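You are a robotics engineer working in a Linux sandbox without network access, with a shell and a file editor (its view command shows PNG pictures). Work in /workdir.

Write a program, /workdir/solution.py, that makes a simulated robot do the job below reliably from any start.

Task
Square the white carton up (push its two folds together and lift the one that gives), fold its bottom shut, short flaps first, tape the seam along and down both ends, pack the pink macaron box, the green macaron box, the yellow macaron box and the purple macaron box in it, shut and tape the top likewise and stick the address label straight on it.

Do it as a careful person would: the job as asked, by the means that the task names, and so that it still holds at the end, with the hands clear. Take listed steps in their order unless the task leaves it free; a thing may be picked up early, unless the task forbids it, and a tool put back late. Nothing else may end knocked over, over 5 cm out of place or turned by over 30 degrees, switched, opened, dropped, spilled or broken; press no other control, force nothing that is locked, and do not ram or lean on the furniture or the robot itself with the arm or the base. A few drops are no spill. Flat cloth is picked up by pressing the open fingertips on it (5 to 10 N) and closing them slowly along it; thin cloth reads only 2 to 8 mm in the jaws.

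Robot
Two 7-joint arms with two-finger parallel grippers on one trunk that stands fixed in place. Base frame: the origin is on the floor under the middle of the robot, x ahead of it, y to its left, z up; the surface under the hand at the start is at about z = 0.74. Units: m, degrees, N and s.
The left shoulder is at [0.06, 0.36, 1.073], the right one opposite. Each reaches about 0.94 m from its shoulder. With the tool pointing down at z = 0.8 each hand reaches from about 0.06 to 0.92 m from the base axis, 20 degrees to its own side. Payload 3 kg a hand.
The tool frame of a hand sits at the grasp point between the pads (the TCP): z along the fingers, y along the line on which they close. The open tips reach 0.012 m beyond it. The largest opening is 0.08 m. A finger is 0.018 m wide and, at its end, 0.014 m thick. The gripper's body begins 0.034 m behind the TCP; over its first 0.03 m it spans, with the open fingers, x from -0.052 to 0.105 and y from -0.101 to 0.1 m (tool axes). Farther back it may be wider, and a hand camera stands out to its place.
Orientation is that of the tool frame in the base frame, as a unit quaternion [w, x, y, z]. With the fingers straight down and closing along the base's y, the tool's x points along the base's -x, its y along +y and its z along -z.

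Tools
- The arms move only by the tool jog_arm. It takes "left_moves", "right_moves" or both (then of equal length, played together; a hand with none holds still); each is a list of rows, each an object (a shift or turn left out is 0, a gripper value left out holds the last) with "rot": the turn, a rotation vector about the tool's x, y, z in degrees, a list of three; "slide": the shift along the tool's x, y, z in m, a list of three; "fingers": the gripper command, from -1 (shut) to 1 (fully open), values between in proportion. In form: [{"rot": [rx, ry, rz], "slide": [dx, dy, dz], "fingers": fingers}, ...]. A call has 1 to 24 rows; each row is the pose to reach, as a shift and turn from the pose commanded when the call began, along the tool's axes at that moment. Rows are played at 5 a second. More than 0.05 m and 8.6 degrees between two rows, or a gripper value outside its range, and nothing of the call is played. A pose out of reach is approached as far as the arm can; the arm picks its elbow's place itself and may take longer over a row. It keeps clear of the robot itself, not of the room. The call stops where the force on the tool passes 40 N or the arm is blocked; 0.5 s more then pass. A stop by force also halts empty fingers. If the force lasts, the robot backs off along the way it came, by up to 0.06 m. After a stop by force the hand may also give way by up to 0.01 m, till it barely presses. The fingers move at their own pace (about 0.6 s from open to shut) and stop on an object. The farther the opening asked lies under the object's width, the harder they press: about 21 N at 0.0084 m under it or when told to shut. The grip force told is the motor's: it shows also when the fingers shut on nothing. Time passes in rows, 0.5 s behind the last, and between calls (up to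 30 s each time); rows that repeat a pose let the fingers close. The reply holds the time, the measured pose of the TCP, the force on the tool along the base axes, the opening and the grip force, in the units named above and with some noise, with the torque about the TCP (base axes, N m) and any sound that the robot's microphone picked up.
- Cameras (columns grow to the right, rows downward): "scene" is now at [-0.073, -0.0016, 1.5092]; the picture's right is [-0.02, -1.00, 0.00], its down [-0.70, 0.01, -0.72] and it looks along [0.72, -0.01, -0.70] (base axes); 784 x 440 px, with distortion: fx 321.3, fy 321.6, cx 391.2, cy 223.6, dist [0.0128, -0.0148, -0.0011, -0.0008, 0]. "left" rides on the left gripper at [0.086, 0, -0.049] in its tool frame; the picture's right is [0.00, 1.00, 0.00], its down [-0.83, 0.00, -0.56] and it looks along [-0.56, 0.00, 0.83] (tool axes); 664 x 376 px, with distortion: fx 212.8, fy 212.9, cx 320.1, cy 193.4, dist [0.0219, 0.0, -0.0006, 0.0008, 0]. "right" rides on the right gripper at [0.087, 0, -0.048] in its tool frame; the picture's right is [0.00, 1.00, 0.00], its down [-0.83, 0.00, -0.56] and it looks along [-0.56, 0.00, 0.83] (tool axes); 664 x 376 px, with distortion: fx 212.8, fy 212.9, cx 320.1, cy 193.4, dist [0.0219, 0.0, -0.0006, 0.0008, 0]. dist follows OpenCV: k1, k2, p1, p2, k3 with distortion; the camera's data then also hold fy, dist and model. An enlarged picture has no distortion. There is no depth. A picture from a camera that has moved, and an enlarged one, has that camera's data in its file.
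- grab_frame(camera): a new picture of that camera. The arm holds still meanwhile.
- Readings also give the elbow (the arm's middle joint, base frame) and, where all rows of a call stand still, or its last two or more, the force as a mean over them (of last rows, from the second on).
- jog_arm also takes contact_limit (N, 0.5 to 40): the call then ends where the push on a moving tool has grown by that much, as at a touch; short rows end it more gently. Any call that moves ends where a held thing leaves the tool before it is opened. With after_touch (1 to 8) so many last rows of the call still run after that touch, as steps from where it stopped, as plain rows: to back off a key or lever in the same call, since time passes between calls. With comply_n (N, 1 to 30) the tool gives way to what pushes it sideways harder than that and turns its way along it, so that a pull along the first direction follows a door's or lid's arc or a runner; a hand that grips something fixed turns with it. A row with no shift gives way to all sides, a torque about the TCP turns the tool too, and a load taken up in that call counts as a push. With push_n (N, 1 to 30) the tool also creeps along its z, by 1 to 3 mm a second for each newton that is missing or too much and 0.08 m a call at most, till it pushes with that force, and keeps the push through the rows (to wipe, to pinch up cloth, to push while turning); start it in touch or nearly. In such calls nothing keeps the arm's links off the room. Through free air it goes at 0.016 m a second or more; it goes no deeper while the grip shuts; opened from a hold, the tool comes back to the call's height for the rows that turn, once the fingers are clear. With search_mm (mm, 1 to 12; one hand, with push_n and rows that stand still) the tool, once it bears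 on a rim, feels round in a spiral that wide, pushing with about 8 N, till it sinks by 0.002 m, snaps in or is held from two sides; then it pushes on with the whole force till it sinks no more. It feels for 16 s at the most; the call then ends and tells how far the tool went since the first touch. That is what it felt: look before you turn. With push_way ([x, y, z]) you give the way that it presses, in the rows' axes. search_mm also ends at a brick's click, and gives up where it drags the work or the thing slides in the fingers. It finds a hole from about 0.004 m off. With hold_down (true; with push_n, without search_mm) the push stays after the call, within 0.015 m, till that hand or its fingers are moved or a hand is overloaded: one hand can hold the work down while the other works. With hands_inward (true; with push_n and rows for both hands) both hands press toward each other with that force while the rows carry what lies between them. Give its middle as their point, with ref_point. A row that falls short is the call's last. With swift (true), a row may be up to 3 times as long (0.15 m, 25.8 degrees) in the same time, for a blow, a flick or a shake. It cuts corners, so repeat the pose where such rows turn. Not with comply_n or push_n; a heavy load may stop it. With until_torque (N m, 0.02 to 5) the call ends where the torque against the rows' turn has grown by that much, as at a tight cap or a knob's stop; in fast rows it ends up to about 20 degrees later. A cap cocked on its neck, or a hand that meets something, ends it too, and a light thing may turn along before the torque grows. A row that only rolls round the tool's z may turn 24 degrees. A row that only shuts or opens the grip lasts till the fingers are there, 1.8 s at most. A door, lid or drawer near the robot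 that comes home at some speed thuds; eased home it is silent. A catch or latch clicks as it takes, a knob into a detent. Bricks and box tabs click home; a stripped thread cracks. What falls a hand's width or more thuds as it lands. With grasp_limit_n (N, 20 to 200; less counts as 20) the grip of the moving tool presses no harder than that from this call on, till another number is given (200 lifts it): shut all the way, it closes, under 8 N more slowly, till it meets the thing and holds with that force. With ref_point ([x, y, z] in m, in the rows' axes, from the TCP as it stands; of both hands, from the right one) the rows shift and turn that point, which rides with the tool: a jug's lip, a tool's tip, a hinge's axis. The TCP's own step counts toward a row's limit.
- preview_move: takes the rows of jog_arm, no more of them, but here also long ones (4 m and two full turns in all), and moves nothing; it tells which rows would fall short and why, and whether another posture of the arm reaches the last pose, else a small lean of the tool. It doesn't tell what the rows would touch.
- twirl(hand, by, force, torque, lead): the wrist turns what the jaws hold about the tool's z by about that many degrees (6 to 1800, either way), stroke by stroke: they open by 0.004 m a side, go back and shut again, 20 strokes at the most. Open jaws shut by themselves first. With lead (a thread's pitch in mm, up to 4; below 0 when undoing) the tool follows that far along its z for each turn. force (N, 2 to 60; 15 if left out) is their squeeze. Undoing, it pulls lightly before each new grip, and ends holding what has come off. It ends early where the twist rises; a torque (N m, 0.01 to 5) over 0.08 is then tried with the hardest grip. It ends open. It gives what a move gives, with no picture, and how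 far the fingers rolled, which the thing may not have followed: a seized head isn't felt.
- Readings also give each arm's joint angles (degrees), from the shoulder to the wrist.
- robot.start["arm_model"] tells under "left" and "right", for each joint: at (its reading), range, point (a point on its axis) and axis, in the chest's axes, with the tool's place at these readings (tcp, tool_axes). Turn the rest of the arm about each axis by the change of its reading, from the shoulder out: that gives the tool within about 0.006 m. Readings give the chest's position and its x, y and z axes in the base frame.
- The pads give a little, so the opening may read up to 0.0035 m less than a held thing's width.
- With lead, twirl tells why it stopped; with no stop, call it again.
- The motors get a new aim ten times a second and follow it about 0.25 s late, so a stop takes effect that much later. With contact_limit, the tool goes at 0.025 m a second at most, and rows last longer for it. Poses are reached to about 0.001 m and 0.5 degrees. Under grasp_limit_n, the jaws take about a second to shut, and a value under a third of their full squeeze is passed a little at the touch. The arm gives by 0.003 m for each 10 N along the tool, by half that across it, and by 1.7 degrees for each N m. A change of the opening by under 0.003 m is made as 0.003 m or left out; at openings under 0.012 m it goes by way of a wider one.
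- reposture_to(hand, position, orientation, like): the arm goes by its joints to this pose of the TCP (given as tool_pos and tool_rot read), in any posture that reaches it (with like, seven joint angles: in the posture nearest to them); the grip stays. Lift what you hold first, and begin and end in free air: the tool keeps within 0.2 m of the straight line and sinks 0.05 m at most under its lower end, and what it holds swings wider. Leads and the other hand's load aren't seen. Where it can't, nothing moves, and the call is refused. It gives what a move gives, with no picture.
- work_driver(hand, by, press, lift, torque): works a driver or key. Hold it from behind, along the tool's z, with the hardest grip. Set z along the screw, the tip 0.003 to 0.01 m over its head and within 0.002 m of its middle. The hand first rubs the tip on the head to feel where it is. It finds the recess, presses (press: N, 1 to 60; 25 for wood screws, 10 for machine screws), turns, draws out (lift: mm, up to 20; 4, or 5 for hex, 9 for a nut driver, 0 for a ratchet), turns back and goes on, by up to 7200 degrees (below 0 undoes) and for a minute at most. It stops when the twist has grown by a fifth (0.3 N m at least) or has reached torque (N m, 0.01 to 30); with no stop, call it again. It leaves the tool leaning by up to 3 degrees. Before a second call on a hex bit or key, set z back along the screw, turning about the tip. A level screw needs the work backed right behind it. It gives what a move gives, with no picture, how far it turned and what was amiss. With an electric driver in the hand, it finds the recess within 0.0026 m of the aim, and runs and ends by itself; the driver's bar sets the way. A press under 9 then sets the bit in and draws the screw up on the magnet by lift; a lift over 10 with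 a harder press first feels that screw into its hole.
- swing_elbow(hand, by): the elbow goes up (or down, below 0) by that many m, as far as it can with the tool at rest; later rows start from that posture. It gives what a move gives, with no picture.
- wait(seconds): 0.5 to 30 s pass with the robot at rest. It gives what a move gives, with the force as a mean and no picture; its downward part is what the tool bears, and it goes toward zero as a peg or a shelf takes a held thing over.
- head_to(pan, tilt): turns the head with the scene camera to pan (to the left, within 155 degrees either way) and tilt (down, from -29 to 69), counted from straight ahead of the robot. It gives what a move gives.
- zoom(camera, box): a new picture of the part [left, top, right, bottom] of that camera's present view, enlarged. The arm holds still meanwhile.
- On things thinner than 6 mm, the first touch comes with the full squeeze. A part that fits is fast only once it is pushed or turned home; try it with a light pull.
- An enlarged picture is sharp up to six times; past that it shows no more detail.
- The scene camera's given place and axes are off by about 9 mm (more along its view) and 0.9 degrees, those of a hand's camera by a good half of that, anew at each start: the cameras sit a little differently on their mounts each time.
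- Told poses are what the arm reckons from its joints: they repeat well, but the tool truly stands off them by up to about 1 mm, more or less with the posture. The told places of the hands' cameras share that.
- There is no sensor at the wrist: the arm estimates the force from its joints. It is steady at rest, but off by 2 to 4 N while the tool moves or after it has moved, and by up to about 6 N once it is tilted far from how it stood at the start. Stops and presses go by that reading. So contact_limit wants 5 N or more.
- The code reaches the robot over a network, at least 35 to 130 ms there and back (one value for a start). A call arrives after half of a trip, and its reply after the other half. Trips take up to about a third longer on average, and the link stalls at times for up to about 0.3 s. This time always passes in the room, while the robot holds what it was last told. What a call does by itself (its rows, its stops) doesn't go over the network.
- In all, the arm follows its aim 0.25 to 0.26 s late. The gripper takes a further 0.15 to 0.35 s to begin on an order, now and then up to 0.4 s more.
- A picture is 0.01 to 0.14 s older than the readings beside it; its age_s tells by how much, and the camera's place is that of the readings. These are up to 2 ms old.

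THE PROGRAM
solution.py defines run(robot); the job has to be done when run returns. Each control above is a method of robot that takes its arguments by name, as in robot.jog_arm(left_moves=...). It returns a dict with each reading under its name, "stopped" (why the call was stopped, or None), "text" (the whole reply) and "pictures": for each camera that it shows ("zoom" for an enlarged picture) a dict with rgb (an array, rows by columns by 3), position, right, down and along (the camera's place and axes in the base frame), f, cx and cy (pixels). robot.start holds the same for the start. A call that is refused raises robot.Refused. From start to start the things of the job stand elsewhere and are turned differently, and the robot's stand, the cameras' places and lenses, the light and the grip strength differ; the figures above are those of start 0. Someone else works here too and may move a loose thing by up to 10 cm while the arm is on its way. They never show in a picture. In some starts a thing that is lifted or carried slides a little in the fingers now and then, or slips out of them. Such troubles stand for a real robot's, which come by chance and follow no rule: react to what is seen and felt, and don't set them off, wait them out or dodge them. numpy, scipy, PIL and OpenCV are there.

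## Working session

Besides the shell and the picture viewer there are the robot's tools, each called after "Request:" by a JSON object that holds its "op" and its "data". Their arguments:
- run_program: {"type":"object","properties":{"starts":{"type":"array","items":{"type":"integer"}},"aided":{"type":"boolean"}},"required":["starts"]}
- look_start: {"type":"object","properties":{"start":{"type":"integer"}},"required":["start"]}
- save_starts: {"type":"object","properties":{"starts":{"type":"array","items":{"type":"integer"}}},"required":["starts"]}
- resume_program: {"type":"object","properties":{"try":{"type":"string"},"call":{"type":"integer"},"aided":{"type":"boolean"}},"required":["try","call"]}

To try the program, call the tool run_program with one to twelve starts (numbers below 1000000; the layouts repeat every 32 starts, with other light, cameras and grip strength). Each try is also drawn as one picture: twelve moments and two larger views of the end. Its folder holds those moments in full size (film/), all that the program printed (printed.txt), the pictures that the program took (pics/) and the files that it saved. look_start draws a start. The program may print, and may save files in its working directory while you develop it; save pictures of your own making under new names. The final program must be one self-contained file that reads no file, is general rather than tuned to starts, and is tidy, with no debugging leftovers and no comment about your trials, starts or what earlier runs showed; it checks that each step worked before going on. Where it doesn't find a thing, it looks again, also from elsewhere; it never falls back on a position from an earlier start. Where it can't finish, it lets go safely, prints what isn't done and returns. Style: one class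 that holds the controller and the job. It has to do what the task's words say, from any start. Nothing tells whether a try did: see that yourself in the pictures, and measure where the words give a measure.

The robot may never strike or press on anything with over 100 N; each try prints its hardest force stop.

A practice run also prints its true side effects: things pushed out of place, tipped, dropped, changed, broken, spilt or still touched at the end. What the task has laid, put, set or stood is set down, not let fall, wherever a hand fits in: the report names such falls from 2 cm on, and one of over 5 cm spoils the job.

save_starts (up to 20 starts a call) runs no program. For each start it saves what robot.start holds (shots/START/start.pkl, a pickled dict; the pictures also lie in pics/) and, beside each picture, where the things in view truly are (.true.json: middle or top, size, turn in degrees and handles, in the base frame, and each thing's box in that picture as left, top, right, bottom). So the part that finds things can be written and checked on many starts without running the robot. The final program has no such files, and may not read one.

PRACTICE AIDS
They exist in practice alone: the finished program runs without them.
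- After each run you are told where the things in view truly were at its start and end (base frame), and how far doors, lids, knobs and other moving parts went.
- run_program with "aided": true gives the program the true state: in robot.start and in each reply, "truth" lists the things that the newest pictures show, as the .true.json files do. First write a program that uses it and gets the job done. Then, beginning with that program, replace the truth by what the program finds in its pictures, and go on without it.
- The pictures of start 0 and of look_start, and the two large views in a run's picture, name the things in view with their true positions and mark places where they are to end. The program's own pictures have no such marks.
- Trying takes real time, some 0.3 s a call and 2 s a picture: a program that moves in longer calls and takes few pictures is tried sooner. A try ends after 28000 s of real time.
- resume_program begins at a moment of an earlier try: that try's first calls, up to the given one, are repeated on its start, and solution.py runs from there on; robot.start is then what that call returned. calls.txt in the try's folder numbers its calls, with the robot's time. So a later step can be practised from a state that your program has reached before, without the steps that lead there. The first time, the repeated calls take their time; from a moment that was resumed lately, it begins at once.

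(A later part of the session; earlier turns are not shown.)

```bash
cd /workdir/dev; cat head.py geo.py ctl.py
```

```text
"""Squares a flat carton up, tapes its bottom, packs four macaron boxes, tapes its top and labels it."""
import re
from itertools import product

import cv2
import numpy as np
from scipy.optimize import least_squares
from scipy.spatial.transform import Rotation

LEFT, RIGHT = HANDS = 'left', 'right'
SIDE = {LEFT: 1, RIGHT: -1}
CAMERAS = 'scene', LEFT, RIGHT
X, Y, Z = np.eye(3)

TABLE = 0.74
TIP, FINGER = 0.012, 0.009  # a fingertip's reach beyond the TCP, and half of its width
HAND_CORNERS = np.array([(x, side * y, z) for side in (-1, 1) for x, y, depths in (
    (-0.02, 0.101, (-0.034, -0.107)), (0.02, 0.101, (-0.034, -0.107)), (0.108, 0.013, (-0.047, -0.08)), (-0.052, 0.017, (-0.044, -0.081)))
    for z in depths])
PARK_JOINTS = [16, -14, -9, 125, 8, 67, -86]
TAPING_JOINTS = [-2, 16, 3, 114, 110, 88, 59]  # from here the right arm follows the whole seam within its joints' ranges

# The carton: panels from crease to crease, and where the flaps hinge when it stands.
LENGTH, WIDTH, HEIGHT, CARD, FLAP, SLOT = 0.23, 0.16, 0.111, 0.0035, 0.0818, 0.002
END_HINGE, SIDE_HINGE = (LENGTH + CARD) / 2, (WIDTH + CARD) / 2
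FLAT_HALF = np.array([HEIGHT / 2 + FLAP, (LENGTH + WIDTH) / 2])
RIM_BOTTOM_UP, RIM_UPRIGHT = TABLE + 0.1915, TABLE + 0.1128
WORK_YAW = -12  # the seam runs askew, so that the right wrist can follow it from end to end

BOX = np.array([0.138, 0.047, 0.045])
BOXES = 'pink', 'green', 'yellow', 'purple'
REACHING_GRIP = 0.007, (0, -7, 7, -15, 15, -22, 22, -28, 28)  # the depth, and the rolls to choose from, for a far box

# The tape gun's own axes: to its nose, to its blade's side, and along the axle of its roll.
HANDLE, HANDLE_MIDDLE = np.array([0.13, 0.0203, 0.028]), np.array([-0.088, -0.0165, 0.0])
GUN_ROLLER, ROLLER_RADIUS = np.array([0.1415, -0.0505, 0.0]), 0.0127
GUN_LEVEL = TABLE + 0.029
GUN_TOE = np.array([0.154, -0.063, TABLE - GUN_LEVEL])  # the corner of its nose that is the last to leave the table
TAIL = 0.05  # how far the tape runs down an end wall: just short of half-way

LABEL_LENGTH, LABEL_WIDTH, LABEL_LEVEL = 0.114, 0.076, TABLE + 0.075
STRIPE = 0.015, 0.066  # the red band that is printed across the label

# The hand's camera shows a held thing's slide along the fingers, and its swing between the pads, to within so much.
SURE_WITHIN = np.array([0, 0, 0.004, 0, 2.4, 0])

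# Hues as the log of red and of blue over green, in white light.
ROOM_LIGHT = 0.045, -0.105
HUES = dict(white=(0, 0), wood=(0.19, -0.28), pink=(0.4, 0.1), green=(-0.12, -0.38), yellow=(0.14, -0.72),
            purple=(0.2, 0.36), red=(0.95, -0.12), tape=(0.42, -0.82))


def vec(*parts):
    return np.array(parts, float)


def unit(v):
    return v / np.linalg.norm(v)


def sin(degrees):
    return np.sin(np.radians(degrees))


def cos(degrees):
    return np.cos(np.radians(degrees))


def heading(degrees):
    return vec(cos(degrees), sin(degrees), 0)


def azimuth(v):
    return np.degrees(np.arctan2(v[1], v[0]))


def wrap(degrees, period=360):
    return (degrees + period / 2) % period - period / 2


def turn(axis, degrees):
    return Rotation.from_rotvec(unit(axis) * np.radians(degrees)).as_matrix()


def turn_between(first, second):
    """The rotation vector, in degrees and in the first frame's axes, that leads to the second frame."""
    return np.degrees(Rotation.from_matrix(first.T @ second).as_rotvec())


def tool_axes(fingers, camera):
    """Tool axes with the fingers pointing one way and the hand's camera towards another."""
    z = unit(fingers)
    y = unit(np.cross(z, camera))
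    return np.column_stack([np.cross(y, z), y, z])


def leaning(outward, degrees):
    """Tool axes that point down, with the wrist leaning outward and the camera on that side."""
    return tool_axes(-Z * cos(degrees) - outward * sin(degrees), outward)


def rectangle_gap(points, centre, yaw, half):
    """How far the nearest of the points lies outside a rectangle on the table; negative inside."""
    local = np.abs((points - centre) @ turn(Z, yaw))[:, :2] - half
    return (np.linalg.norm(np.maximum(local, 0), axis=1) + np.minimum(local.max(axis=1), 0)).min()


def outline(centre, yaw, half):
    """Points all round a rectangle on the table."""
    steps = np.linspace(-1, 1, 15)
    ring = [(u, v, 0) for s in steps for u, v in ((s, -1), (s, 1), (-1, s), (1, s))]
    return centre + (np.array(ring) * [*half, 0]) @ turn(Z, yaw).T


# A solid is a list of blocks (centre, axes, half sizes). A state begins with x, y and yaw.

def set_down(state, blocks):
    """The solid made of blocks (centre, yaw, size) that are given in a thing's own level frame."""
    frame = turn(Z, state[2])
    return [(vec(*state[:2], TABLE) + frame @ centre, turn(Z, state[2] + yaw), vec(*size) / 2) for centre, yaw, size in blocks]


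def flat_solid(state):
    """The upper face of the flat carton: a short and a long panel, each with its two flaps."""
    blocks = []
    for middle, length, height in ((LENGTH / 2, WIDTH, HEIGHT - 2 * CARD), (-WIDTH / 2, LENGTH, HEIGHT)):
        blocks.append(((0, middle, 0.0126), 0, (height, length + CARD, 0)))
        blocks += [((side * (height + FLAP) / 2, middle, 0.0126), 0, (FLAP, length - 2 * SLOT, 0)) for side in (-1, 1)]
    solid = set_down(state, blocks)
    slope, crease = turn(heading(state[2]), -2), solid[0][0] - solid[0][1][:, 1] * WIDTH / 2
    return [(crease + slope @ (centre - crease), slope @ axes, half) for centre, axes, half in solid[:3]] + solid[3:]


def carton_solid(state, rim):
    """The standing carton. Its state goes on with its skew and the angles of its two short and two long flaps."""
    along, across, solid = heading(state[2]), heading(state[2] + 90 + state[3]), []
    walls = [(across, along * side * END_HINGE, WIDTH, rim - CARD) for side in (-1, 1)]
    walls += [(along, across * side * SIDE_HINGE, LENGTH, rim) for side in (-1, 1)]
    for (run, offset, length, level), angle in zip(walls, state[4:]):
        foot, outward = vec(*state[:2], 0) + offset, unit(offset - run * (offset @ run))
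        to_edge = Z * cos(angle) - outward * sin(angle)
        solid.append((foot + Z * (TABLE + level) / 2, np.column_stack([run, outward, Z]), vec(length + CARD, CARD, level - TABLE) / 2))
        solid.append((foot + Z * level + to_edge * FLAP / 2, np.column_stack([run, np.cross(to_edge, run), to_edge]),
                      vec(length - 2 * SLOT, CARD, FLAP) / 2))
    return solid


def box_solid(state):
    return set_down(state, [((0, 0, BOX[2] / 2), 0, BOX)])


def gun_solid(state):
    """The red parts of the tape gun: its handle, and the hub of its roll."""
    hub = [((0.034, 0.0105, 0.054), yaw, (0.0724, 0.0194, 0)) for yaw in range(0, 180, 30)]
    return set_down(state, [(HANDLE_MIDDLE + Z * (GUN_LEVEL - TABLE), 0, HANDLE), *hub])


def label_solid(state):
    return set_down(state, [((0, 0, LABEL_LEVEL - TABLE), 0, (LABEL_LENGTH + 0.0025, LABEL_WIDTH + 0.0015, 0))])


# For each loose thing: its solid, its colour, the yaws it may have, and how wide a gap the print on it leaves in that colour.
LOOKS = {'flat': (flat_solid, 'white', range(-40, 41, 8), 0), 'gun': (gun_solid, 'red', range(-60, 61, 8), 0),
         'label': (label_solid, 'paper', range(-50, 51, 10), 0.02),
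         **{name: (box_solid, name, range(-90, 90, 10), 0.04) for name in BOXES}}


def grid(x_reach, y_reach, step):
    return np.array([(x, y, 0) for x in np.arange(-x_reach, x_reach + 1e-6, step) for y in np.arange(-y_reach, y_reach + 1e-6, step)])


def displaced(pose, change):
    """A pose (position, axes) after a shift and a turn, in degrees, about the origin."""
    rotation = Rotation.from_rotvec(np.radians(change[3:])).as_matrix()
    return rotation @ pose[0] + change[:3], rotation @ pose[1]


def first_hits(solid, eye, points):
    """How far beyond each point the ray from the eye first meets the solid."""
    centres, axes, halves = map(np.array, zip(*solid))
    ranges = np.linalg.norm(points - eye, axis=1)
    rays = np.einsum('pi,bij->pbj', (points - eye) / ranges[:, None], axes) + 1e-12
    middle, margin = np.einsum('bi,bij->bj', centres - eye, axes) / rays, (halves + 1e-5) / np.abs(rays)
    entering, leaving = (middle - margin).max(axis=2), (middle + margin).min(axis=2)
    return np.where(entering < leaving, entering, np.inf).min(axis=1) - ranges


def on_blocks(solid, owners, spots):
    centres, axes, halves = (np.array(column)[owners] for column in zip(*solid))
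    return centres + np.einsum('pij,pj->pi', axes, spots * halves)


def contour(solid, eye, spacing):
    """Samples of the solid's outline as seen from the eye: their block, spot on it, direction and outward direction."""
    samples = []
    for owner, (_, axes, half) in enumerate(solid):
        for axis in range(3):
            count = int(2 * half[axis] / spacing + 0.4)
            corners = [(u, v) for u in (1, -1)[:1 + (half[axis - 2] > 0)] for v in (1, -1)[:1 + (half[axis - 1] > 0)]]
            samples += [(owner, np.roll([(2 * index + 1) / count - 1, *corner], axis), axes[:, axis])
                        for index in range(count) for corner in corners]
    owners, spots, runs = map(np.array, zip(*samples))
    points = on_blocks(solid, owners, spots)
    outward = np.cross(runs, points - eye)
    outward /= np.linalg.norm(outward, axis=1, keepdims=True) + 1e-12
    outward *= np.sign(np.sum(outward * (points - on_blocks(solid, owners, 0 * spots)), axis=1, keepdims=True))
    inner, outer, farther = (first_hits(solid, eye, points + outward * step) for step in (-0.0003, 0.0003, 0.005))
    seen = (np.abs(inner) < 0.004) & (outer > 0.03) & (farther > 0.03)
    return owners[seen], spots[seen], runs[seen], outward[seen]


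def tones(rgb):
    """Each pixel's hue, as the log of red and of blue over green, and its brightness; both balanced on the wood."""
    smooth = cv2.GaussianBlur(rgb.astype(np.float32), (0, 0), 0.6) + 6
    hue, brightness = np.log(smooth[..., ::2] / smooth[..., 1:2]) - np.float32(ROOM_LIGHT), smooth.mean(axis=2)
    wood = np.linalg.norm(hue - HUES['wood'], axis=2) < 0.12
    if wood.mean() < 0.03:
        return np.dstack([hue, brightness / np.median(brightness)])
    return np.dstack([hue - np.median(hue[wood], axis=0) + np.float32(HUES['wood']), brightness / np.median(brightness[wood])])


def likeness(tone, colour):
    """How surely pixels are of one colour rather than of the others, from 0 to 1. Paper is a bright white."""
    if colour == 'paper':
        return likeness(tone, 'white') * np.clip((tone[..., 2] - 0.8) / 0.4, 0, 1)
    closeness = {name: np.exp(-np.linalg.norm(tone[..., :2] - np.float32(hue), axis=-1) / 0.04) for name, hue in HUES.items()}
    return closeness[colour] / sum(closeness.values())


def sample(image, pixels):
    """The image's values at an array of pixels; NaN outside."""
    flat = pixels.reshape(-1, 2).astype(np.float32)
    rows = np.resize(flat, (len(flat) // 1024 + 1, 1024, 2))
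    values = cv2.remap(image, rows, None, cv2.INTER_LINEAR, borderValue=(np.nan,) * 3)
    return values.reshape(-1, *image.shape[2:])[:len(flat)].reshape(pixels.shape[:-1] + image.shape[2:])


class Packer:
    """The controller of both arms and the packing job."""

    def __init__(self, robot):
        self.robot = robot
        self.readings = robot.start
        self.aim = {hand: self.measured(hand) for hand in HANDS}
        self.sounds = []
        self.things = {}  # name: (centre, yaw) as last seen
        self.table_edge, self.table_back, self.table_side = None, None, None  # x, x and y; a wall stands at the side
        self.centre, self.yaw, self.rim = None, None, RIM_BOTTOM_UP  # the standing carton
        self.unpacked = list(BOXES)
        self.carton_views = []
        self.held = None  # the gun or a box, while a hand holds it
        self.lane = 0.0  # how far to the left of the seam the tape gun is steered
        self.set_up_cameras()

    # ------------------------------------------------------------------ controller

    def call(self, control, **arguments):
        reply = getattr(self.robot, control)(**arguments)
        if 'left_tool_pos' in reply:
            self.readings = reply
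        self.sounds += re.findall(r'heard:(.*)', reply['text'])
        return reply

    def heard(self, sound):
        return any(sound in line for line in self.sounds)

    def measured(self, hand):
        w, x, y, z = self.readings[hand + '_tool_rot']
        return vec(*self.readings[hand + '_tool_pos']), Rotation.from_quat([x, y, z, w]).as_matrix()

    def opening(self, hand):
        return self.readings[hand + '_opening']

    def force(self, hand):
        return vec(*self.readings[hand + '_contact_force'])

    @staticmethod
    def require(condition, trouble):
        if not condition:
            raise RuntimeError(trouble)

    def interpolate(self, ways, speed, spin, gently):
        """Rows of (position, axes, opening) that take the hands through their waypoints in step."""
        rows = {hand: [] for hand in ways}
        last = {hand: self.aim[hand] for hand in ways}
        for index in range(max(map(len, ways.values()))):
            legs, count = {}, 1
            for hand, way in ways.items():
                position, axes, opening = (*way[min(index, len(way) - 1)], None)[:3]
                shift, twist = position - last[hand][0], turn_between(last[hand][1], axes)
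                legs[hand] = (*last[hand], shift, np.radians(twist), opening)
                last[hand] = position, axes
                seconds = max(np.linalg.norm(shift) / speed, np.linalg.norm(twist) / spin) * (np.pi / 2 if gently else 1)
                count = max(count, int(np.ceil(5 * seconds - 1e-6)))
            parts = np.arange(1, count + 1) / count
            if gently:
                parts = (1 - np.cos(np.pi * parts)) / 2
            for hand, (position, axes, shift, twist, opening) in legs.items():
                rows[hand] += [(position + shift * part, axes @ Rotation.from_rotvec(twist * part).as_matrix(), opening)
                               for part in parts]
        return rows

    def jog_row(self, hand, position, axes, opening):
        origin, base = self.aim[hand]
        row = {'slide': (base.T @ (position - origin)).tolist(), 'rot': turn_between(base, axes).tolist()}
        if opening is not None:
            row['fingers'] = float(np.clip(opening / 0.04 - 1, -1, 1))
        return row

    def move(self, left=(), right=(), speed=0.22, spin=41, hold=0.0, gently=False, may_stop=False, **options):
        """Moves through waypoints (position, axes[, opening]); tells whether the last one was reached."""
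        ways = {hand: way for hand, way in zip(HANDS, (left, right)) if len(way)}
        rows = {hand: way + way[-1:] * round(5 * hold) for hand, way in self.interpolate(ways, speed, spin, gently).items()}
        for first in range(0, max(map(len, rows.values())), 24):
            part = {hand: way[first:first + 24] for hand, way in rows.items()}
            moves = {hand + '_moves': [self.jog_row(hand, *row) for row in way] for hand, way in part.items()}
            trouble = self.call('jog_arm', **moves, **options)['stopped']
            for hand, way in part.items():
                position, axes = self.measured(hand)
                self.aim[hand] = way[-1][:2]
                if np.linalg.norm(position - way[-1][0]) > 0.02 or np.linalg.norm(turn_between(axes, way[-1][1])) > 8:
                    trouble = trouble or f'the {hand} hand fell short of its goal'
            if trouble:
                self.aim = {hand: self.measured(hand) for hand in HANDS}
                self.require(may_stop, trouble)
                return False
        return True

    def move_one(self, hand, *way, **options):
        return self.move(**{hand: way}, **options)

    def move_both(self, pairs, **options):
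        return self.move([pair[0] for pair in pairs], [pair[1] for pair in pairs], **options)

    def shifted(self, hand, shift, opening=None):
        position, axes = self.aim[hand]
        return position + shift, axes, opening

    def set_fingers(self, hand, opening, **options):
        return self.move_one(hand, self.shifted(hand, 0, opening), **options)

    @staticmethod
    def park_pose(hand):
        return vec(0.54, 0.28 * SIDE[hand], TABLE + 0.39), leaning(Y * SIDE[hand], 10), 0.08

    def park(self, *hands):
        """Takes hands up and aside, where they hide nothing, look at the table's middle and sit well."""
        hands = hands or HANDS
        ways = {}
        for hand in hands:
            position, axes = self.aim[hand]
            ways[hand] = [self.shifted(hand, Z * max(0, self.rim + 0.13 - position[2]))]
            if np.linalg.norm(turn_between(axes, self.park_pose(hand)[1])) < 115:
                ways[hand].append(self.park_pose(hand))
        self.move(**ways, may_stop=True)
        for hand in hands:
            cramped = np.abs(vec(*self.readings[hand + '_joint angles']) - PARK_JOINTS).max() > 12
            if cramped or np.linalg.norm(self.aim[hand][0] - self.park_pose(hand)[0]) > 0.005:
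                self.take_posture(hand, self.park_pose(hand), PARK_JOINTS)

    def take_posture(self, hand, pose, joints):
        x, y, z, w = Rotation.from_matrix(pose[1]).as_quat().tolist()
        self.call('reposture_to', hand=hand, position=pose[0].tolist(), orientation=[w, x, y, z], like=joints)
        self.aim[hand] = self.measured(hand)
```

```bash
cd /workdir/dev; cat see.py find.py
```

```text
    # ------------------------------------------------------------------ cameras

    def set_up_cameras(self):
        """Notes how each camera is said to sit: on its hand's tool frame, or in the base frame."""
        self.mounts, self.corrections = {}, {camera: np.zeros(6) for camera in CAMERAS}
        for camera in CAMERAS:
            self.note_mount(camera, self.robot.start['pictures'][camera])

    def note_mount(self, camera, view):
        origin, base = self.carrier(camera)
        axes = np.column_stack([view['right'], view['down'], view['along']])
        self.mounts[camera] = dict(place=base.T @ (view['position'] - origin), axes=base.T @ axes, f=view['f'],
                                   middle=vec(view['cx'], view['cy']), size=vec(*view['rgb'].shape[1::-1]))

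    def carrier(self, camera):
        return self.measured(camera) if camera in HANDS else (np.zeros(3), np.eye(3))

    def picture(self, camera, points=None):
        """An undistorted picture, enlarged on the given points."""
        mount, (origin, base) = self.mounts[camera], self.carrier(camera)
        low, high = np.zeros(2), mount['size']
        if points is not None:
            local = ((points - origin) @ base - mount['place']) @ mount['axes']
            pixels = mount['f'] * local[:, :2] / np.maximum(local[:, 2:], 0.01) + mount['middle']
            low = np.clip(pixels.min(axis=0), 0, mount['size'] - 60)
            high = np.clip(pixels.max(axis=0), low + 60, mount['size'])
        view = self.call('zoom', camera=camera, box=[int(edge) for edge in (*low, *high)])['pictures']['zoom']
        return dict(view, camera=camera, tones=tones(view['rgb']))

    def eye(self, view):
        """Where the camera truly was, and its axes."""
        correction, axes = self.corrections[view['camera']], np.column_stack([view['right'], view['down'], view['along']])
        return view['position'] + axes @ correction[:3], axes @ Rotation.from_rotvec(np.radians(correction[3:])).as_matrix()

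    def project(self, view, points):
        position, axes = self.eye(view)
        local = (points - position) @ axes
        return view['f'] * local[..., :2] / np.maximum(local[..., 2:], 0.005) + (view['cx'], view['cy'])

    def colour_at(self, view, colour, points):
        return np.nan_to_num(likeness(sample(view['tones'], self.project(view, points)), colour))

    def search(self, model, colour, state, views, shifts, yaws, step, fill=0.0):
        """The state, among shifts and yaws, whose outline best parts a colour from its surroundings."""
        maps = []
        for view in views:
            pixel = np.linalg.norm(model(state)[0][0] - view['position']) / view['f']
            size = 2 * int(min(fill / pixel, 120) / 2) + 1
            filled = cv2.morphologyEx(likeness(view['tones'], colour), cv2.MORPH_CLOSE, np.ones((size, size), np.uint8))
            maps.append(cv2.GaussianBlur(filled, (0, 0), 0.3 * step / pixel))
        best = -np.inf, state
        for yaw in yaws:
            turned = vec(*state[:2], yaw, *state[3:])
            solid, contrasts = model(turned), []
            for view, colour_map in zip(views, maps):
                owners, spots, _, outward = contour(solid, self.eye(view)[0], 0.015)
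                points = on_blocks(solid, owners, spots) + shifts[:, None]
                inside, outside = (sample(colour_map, self.project(view, points + outward * side * 0.7 * step)) for side in (-1, 1))
                contrasts.append(np.nan_to_num(inside - outside))
            scores = np.hstack(contrasts).mean(axis=1)
            if scores.max() > best[0]:
                turned[:2] += shifts[scores.argmax(), :2]
                best = scores.max(), turned
        return best[1]

    def match_edges(self, solid, colour, view, reach):
        """For each outline sample in view, the strongest edge within reach that has the colour on its inner side."""
        position = self.eye(view)[0]
        owners, spots, runs, outward = contour(solid, position, 0.006)
        points = on_blocks(solid, owners, spots)
        pixels = self.project(view, points)
        tangents = self.project(view, points + runs * 0.001) - pixels
        tangents /= np.linalg.norm(tangents, axis=1, keepdims=True)
        normals = tangents[:, ::-1] * (1, -1)
        scale = np.sum((self.project(view, points + outward * 0.001) - pixels) * normals, axis=1) / 0.001
        normals, scale = normals * np.sign(scale)[:, None], np.abs(scale)
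        shown = np.isfinite(sample(view['tones'], pixels)[:, 0])
        if not shown.any():
            return None
        owners, spots, pixels, tangents, normals, scale = (part[shown] for part in (owners, spots, pixels, tangents, normals, scale))
        width = np.maximum(reach * scale, 2)[:, None]
        steps = np.arange(-int(width.max()) - 4, int(width.max()) + 4.1, 0.5)
        lines = pixels[:, None] + normals[:, None] * steps[:, None]
        profiles = np.mean([sample(view['tones'], lines + tangents[:, None] * aside) for aside in (-3, -1.5, 0, 1.5, 3)], axis=0)
        alike, inner, outer = likeness(profiles, colour), profiles[:, 3:-7], profiles[:, 7:-3]
        change = np.hypot(np.linalg.norm((outer - inner)[..., :2], axis=2), (outer - inner)[..., 2] / (outer + inner)[..., 2])
        strength, steps = np.nan_to_num(change * alike[:, :-10] * (1 - 0.5 * alike[:, 10:])), steps[5:-5]
        peaks = np.zeros_like(strength)
        peaks[:, 1:-1] = strength[:, 1:-1] * (change[:, 1:-1] >= np.maximum(change[:, :-2], change[:, 2:]))
        best = (np.minimum(peaks, 0.3) * np.exp(-(steps / width) ** 2) * (np.abs(steps) <= width)).argmax(axis=1)
        weights = np.clip(peaks[np.arange(len(best)), best] / 0.1 - 0.15, 0, 1) * (best > 0)
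        return dict(view=view, owners=owners, spots=spots, normals=normals / scale[:, None], weights=weights,
                    found=pixels + normals * steps[best, None])

    def misfits(self, solid, match):
        """How far, in metres, the outline lies from the edges that were matched to it."""
        pixels = self.project(match['view'], on_blocks(solid, match['owners'], match['spots']))
        return np.sum((pixels - match['found']) * match['normals'], axis=1)

    def fit(self, model, colour, guess, spread, views, reaches=(0.012, 0.006, 0.003, 0.002)):
        """Refines a state on the pictures' edges; also tells what share of the outline they bear out."""
        state, share = vec(*guess), 0.0
        for reach in reaches:
            matches = [match for view in views if (match := self.match_edges(model(state), colour, view, reach))]
            if not matches:
                return state, 0.0

            def residuals(deviations):
                solid = model(guess + deviations * spread)
                misfit = np.concatenate([self.misfits(solid, match) for match in matches]) / (0.25 * reach)
                return np.concatenate([weights * np.sign(misfit) * np.sqrt(np.log1p(misfit ** 2)), deviations])

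            weights = np.concatenate([match['weights'] for match in matches])
            state = guess + spread * least_squares(residuals, (state - guess) / spread, method='lm', ftol=1e-4, xtol=1e-4).x
            solid = model(state)
            share = np.mean(weights * (np.abs(np.concatenate([self.misfits(solid, match) for match in matches])) < 0.0015))
        return state, share

    def locate(self, look, views, guess, reach, spread=()):
        """The state of a thing within reach of a guess, and the share of its outline that the pictures bear out."""
        model, colour, yaws, fill = look
        state = self.search(model, colour, guess, views, grid(*reach, 0.01), yaws, 0.012, fill)
        state = self.search(model, colour, state, views, grid(0.02, 0.02, 0.004), state[2] + np.arange(-9, 10, 3), 0.005, fill)
        return self.fit(model, colour, state, vec(0.02, 0.02, 10, *spread), views, (0.01, 0.006, 0.003, 0.002))

    def views_of(self, centre, reach, cameras, top=TABLE + 0.08):
        ring = outline(centre * [1, 1, 0], 0, reach)
        return [self.picture(camera, np.vstack([ring + Z * TABLE, ring + Z * top])) for camera in cameras]

    # ------------------------------------------------------------------ finding things

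    @staticmethod
    def lookout(hand, x, y, height, bearing):
        return vec(x, y, TABLE + height), leaning(heading(bearing * SIDE[hand]), 0), 0.08

    def note_thing(self, name, state):
        self.things[name] = vec(*state[:2], 0), state[2]

    def scan_table(self, names):
        """Searches the whole table for things: from the head and with the parked hands, from several places if need be."""
        hands = [hand for hand in HANDS if np.linalg.norm(self.aim[hand][0] - self.park_pose(hand)[0]) < 0.02]
        finds = {name: [] for name in names}
        for x, y, bearing, least in ((0.55, 0.38, 160, 0.55), (0.68, 0.3, 100, 0.45), (0.62, 0.4, 60, 0.28)):
            views = {hand: self.views_of(vec(0.68, 0.33 * SIDE[hand], 0), (0.27, 0.38), ['scene']) for hand in HANDS}
            if hands:
                self.move(**{hand: [self.lookout(hand, x, y * SIDE[hand], 0.38, bearing)] for hand in hands})
                for hand in hands:
                    views[hand].append(self.picture(hand))
                self.park(*hands)
            for name in list(finds):
                finds[name] += [self.locate(LOOKS[name], views[hand], vec(0.68, lane * SIDE[hand], 0), (0.25, 0.17))
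                                for hand in HANDS for lane in (0.16, 0.48)]
                state, share = max(finds[name], key=lambda find: find[1])
                if share > least:
                    self.note_thing(name, state)
                    del finds[name]
            if not finds:
                return
        self.require(False, 'these things are not to be seen: ' + ', '.join(finds))

    def sight(self, name, cameras, least):
        """Looks for a thing round its last place, and notes where it is if enough of it shows."""
        centre = self.things[name][0]
        views = self.views_of(centre, (0.22, 0.3) if name == 'flat' else (0.2, 0.2), cameras)
        state, share = self.locate(LOOKS[name], views, centre, (0.12, 0.12))
        if share > least:
            self.note_thing(name, state)
        return share > least

    def find_thing(self, name, least=0.6):
        if not self.sight(name, ['scene'], least):
            self.scan_table([name])

    def has_moved(self, name, hands, cameras=None):
        """Looks at a thing once more just before the hands go down to it."""
        centre, yaw = self.things[name]
        if not self.sight(name, cameras or hands, 0.38):
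            self.park(*hands)
            self.scan_table([name])
            return True
        return np.linalg.norm(self.things[name][0] - centre) > 0.015 or abs(wrap(self.things[name][1] - yaw, 180)) > 8

    def calibrate(self):
        """Learns how the three cameras truly sit, from views of the flat carton; tells whether these agree."""
        def model(state):
            self.corrections = dict(zip(CAMERAS, state[3:].reshape(3, 6)))
            return flat_solid(state)

        self.corrections, self.things['flat'] = dict.fromkeys(CAMERAS, np.zeros(6)), (vec(0.65, 0, 0), 0)
        self.find_thing('flat', 0.4)
        centre, yaw = self.things['flat']
        views = self.views_of(centre, (0.2, 0.25), CAMERAS)
        for ahead, aside, height, bearing in ((0.055, 0.2, 0.33, 40), (-0.13, 0.15, 0.33, 160), (-0.03, 0.13, 0.15, 110)):
            self.move(**{hand: [self.lookout(hand, centre[0] + ahead, centre[1] + aside * SIDE[hand], height, bearing)] for hand in HANDS})
            views += self.views_of(centre, (0.2, 0.25), HANDS)
        self.park()
        spread = np.concatenate([(0.05, 0.05, 10), np.repeat([0.007, 0.7, 0.004, 0.4, 0.004, 0.4], 3)])
        state, share = self.fit(model, 'white', vec(*centre[:2], yaw, *np.zeros(18)), spread, views, (0.025, 0.015, 0.008, 0.004, 0.002, 0.002))
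        self.note_thing('flat', state)
        return share > 0.6 and not self.has_moved('flat', HANDS, ['scene'])

    def measure_table(self):
        """Notes where the table's top begins, and where it ends on the right."""
        view, = self.views_of(vec(0.65, -0.3, 0), (0.35, 0.55), ['scene'])
        depths, sides = np.arange(0.33, 0.7, 0.004), np.arange(-0.85, -0.4, 0.004)
        points = np.array([[(x, y, TABLE) for y in np.arange(-0.12, 0.16, 0.01)] for x in depths])
        lit = np.median(sample(view['tones'], self.project(view, points))[..., 2], axis=1) > 0.8
        self.require(lit.any(), 'the table is not to be seen')
        self.table_edge = depths[lit].min()
        points = np.array([[(self.table_edge + x, y, TABLE) for x in np.arange(0.04, 0.5, 0.01)] for y in sides])
        wooden = self.colour_at(view, 'wood', points).mean(axis=1) > 0.35
        self.require(wooden.any(), 'the end of the table is not to be seen')
        self.table_side = sides[wooden].min()

    def measure_depth(self):
        """Notes how far back the middle of the table is bare."""
        view, = self.views_of(vec(0.8, 0, 0), (0.2, 0.2), ['scene'])
        depths = np.arange(0.7, 1, 0.004)
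        points = np.array([[(x, y, TABLE) for y in np.arange(-0.12, 0.16, 0.01)] for x in depths])
        self.table_back = depths[self.colour_at(view, 'wood', points).mean(axis=1) > 0.75].max(initial=self.table_edge + 0.4)

    def survey(self):
        self.park()
        self.call('head_to', pan=0, tilt=47)
        self.note_mount('scene', self.call('grab_frame', camera='scene')['pictures']['scene'])
        self.require(any(self.calibrate() for _ in range(3)), 'the cameras do not agree on the flat carton')
        self.measure_table()
        self.measure_depth()
        self.scan_table(['gun', 'label', *BOXES])

    def find_carton(self, short, long):
        """Finds the standing carton; tells whether it is there with its short and long flaps at about these angles."""
        flaps = vec(short, short, long, long)
        look = lambda state: carton_solid(state, self.rim), 'white', self.yaw + np.arange(-24, 25, 8), 0
        self.carton_views = self.views_of(self.centre, (0.22, 0.22), CAMERAS, self.rim + FLAP)
        finds = [self.locate(look, self.carton_views, vec(*self.centre[:2], self.yaw, 0, *flaps), (reach, reach), (3, 10, 10, 10, 10))
                 for reach in (0.02, 0.12)]
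        state, share = max(finds, key=lambda find: find[1])
        if share < 0.38:
            return False
        self.centre, self.yaw = vec(*state[:2], 0), state[2]
        return np.abs(state[4:] - flaps).max() < 22

    def colour_share(self, views, colour, points):
        return np.max([self.colour_at(view, colour, np.array(points)) for view in views], axis=0).mean()

    def seam_is_taped(self):
        top = [self.on_carton(along, across, self.rim + CARD / 2) for along in np.linspace(-0.1, 0.1, 21) for across in (-0.01, 0.01)]
        end = [self.on_carton(-END_HINGE - CARD / 2, across, self.rim - down) for down in (0.012, 0.02, 0.028) for across in (-0.01, 0.01)]
        return all(self.colour_share(self.carton_views, 'tape', points) > 0.7 for points in (top, end))

    def box_is_inside(self, name):
        lids = [self.on_carton(along, across, TABLE + 2 * CARD + BOX[2]) for along, across, _ in grid(LENGTH / 2, WIDTH / 2, 0.003)]
        return self.colour_share(self.carton_views, name, lids) > 0.025

    def find_stripe(self, views, place):
        """The yaw, against the carton's, of a label near a place, judged by its red stripe; None if it does not show."""
        def stripe(state):
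            return set_down(state, [((0, 0, place[2] - TABLE), 0, (*STRIPE, 0))])

        state, share = self.locate((stripe, 'red', self.yaw + np.arange(-40, 41, 8), 0.008), views, place, (0.06, 0.06))
        return state[2] - self.yaw if share > 0.3 else None

    # ------------------------------------------------------------------ holding things

    def take_hold(self, hand, grasp, colour, middle, size, squeeze):
        """Shuts the fingers on a coloured block of a thing, with the hand at a grasp (point, axes) in the thing's own frame."""
        self.set_fingers(hand, 0, grasp_limit_n=squeeze)
        if abs(self.opening(hand) - size[1]) > 0.011:
            return False
        (position, axes), (point, tool) = self.aim[hand], grasp
        level = turn(Z, azimuth(axes @ tool.T @ X))
        self.held = dict(hand=hand, pose=(-tool.T @ point, tool.T), home=(position - level @ point, level),
                         colour=colour, middle=middle, size=size)
        state, share = self.seen_in_fingers()
        self.held['misjudged'] = np.clip(state, -SURE_WITHIN, SURE_WITHIN) * (share > 0.4)
        return True

    def seen_in_fingers(self):
        """The held thing's shift and turn in the tool frame, as the hand's camera shows them, and the share of it that shows."""
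        held = self.held
        (position, axes), views = self.measured(held['hand']), [self.picture(held['hand'])]

        def block(state):
            centre, own_axes = displaced(held['pose'], state)
            return [(position + axes @ (centre + own_axes @ held['middle']), axes @ own_axes, held['size'] / 2)]

        return max((self.fit(block, held['colour'], vec(0, 0, 0, 0, pitch, 0), vec(1e-5, 0.002, 0.01, 1, 10, 1), views,
                             (0.012, 0.008, 0.005, 0.003, 0.002, 0.001)) for pitch in (0, -16, 16)), key=lambda find: find[1])

    def still_holds(self):
        if self.held and self.opening(self.held['hand']) < self.held['size'][1] / 2:
            self.held = None
        return self.held is not None

    def allow_for_slip(self):
        """Follows the held thing if it has slid or swung between the pads; tells whether it still sits nearly as it did."""
        self.require(self.still_holds(), 'a held thing slipped out of the fingers')
        state, share = self.seen_in_fingers()
        slip = (state - self.held['misjudged']) * (SURE_WITHIN > 0)
        if share > 0.4 and (np.abs(slip) > 0.7 * SURE_WITHIN).any():
            self.held['pose'] = displaced(self.held['pose'], slip)
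        return share > 0.4 and (np.abs(slip) <= 2.5 * SURE_WITHIN).all()

    def holding(self, centre, own_axes):
        """The hand's pose that puts the held thing at a pose."""
        offset, axes_in_tool = self.held['pose']
        axes = own_axes @ axes_in_tool.T
        return centre - axes @ offset, axes, None

    def release(self, opening, back):
        hand = self.held['hand']
        self.set_fingers(hand, opening, hold=0.4)
        self.held = None
        self.move_one(hand, self.shifted(hand, -back * self.aim[hand][1][:, 2]), speed=0.06)

    def put_down(self, centre, own_axes, lift):
        """Carries the held thing over a place on the table, and lowers it till it stands."""
        hand = self.held['hand']
        self.move_one(hand, *(self.hovering(hand, self.holding(centre, own_axes), height) for height in (lift, 0.09)),
                      speed=0.14, spin=35, gently=True)
        self.allow_for_slip()
        self.move_one(hand, self.holding(centre + Z * 0.035, own_axes), speed=0.05)
        standing = self.holding(centre - Z * 0.002, own_axes)
        for _ in range(3):
            self.move_one(hand, standing, contact_limit=8, may_stop=True)
            if self.aim[hand][0][2] < standing[0][2] + 0.008:
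                break
        self.release(self.held['size'][1] + 0.03, 0.05)
```

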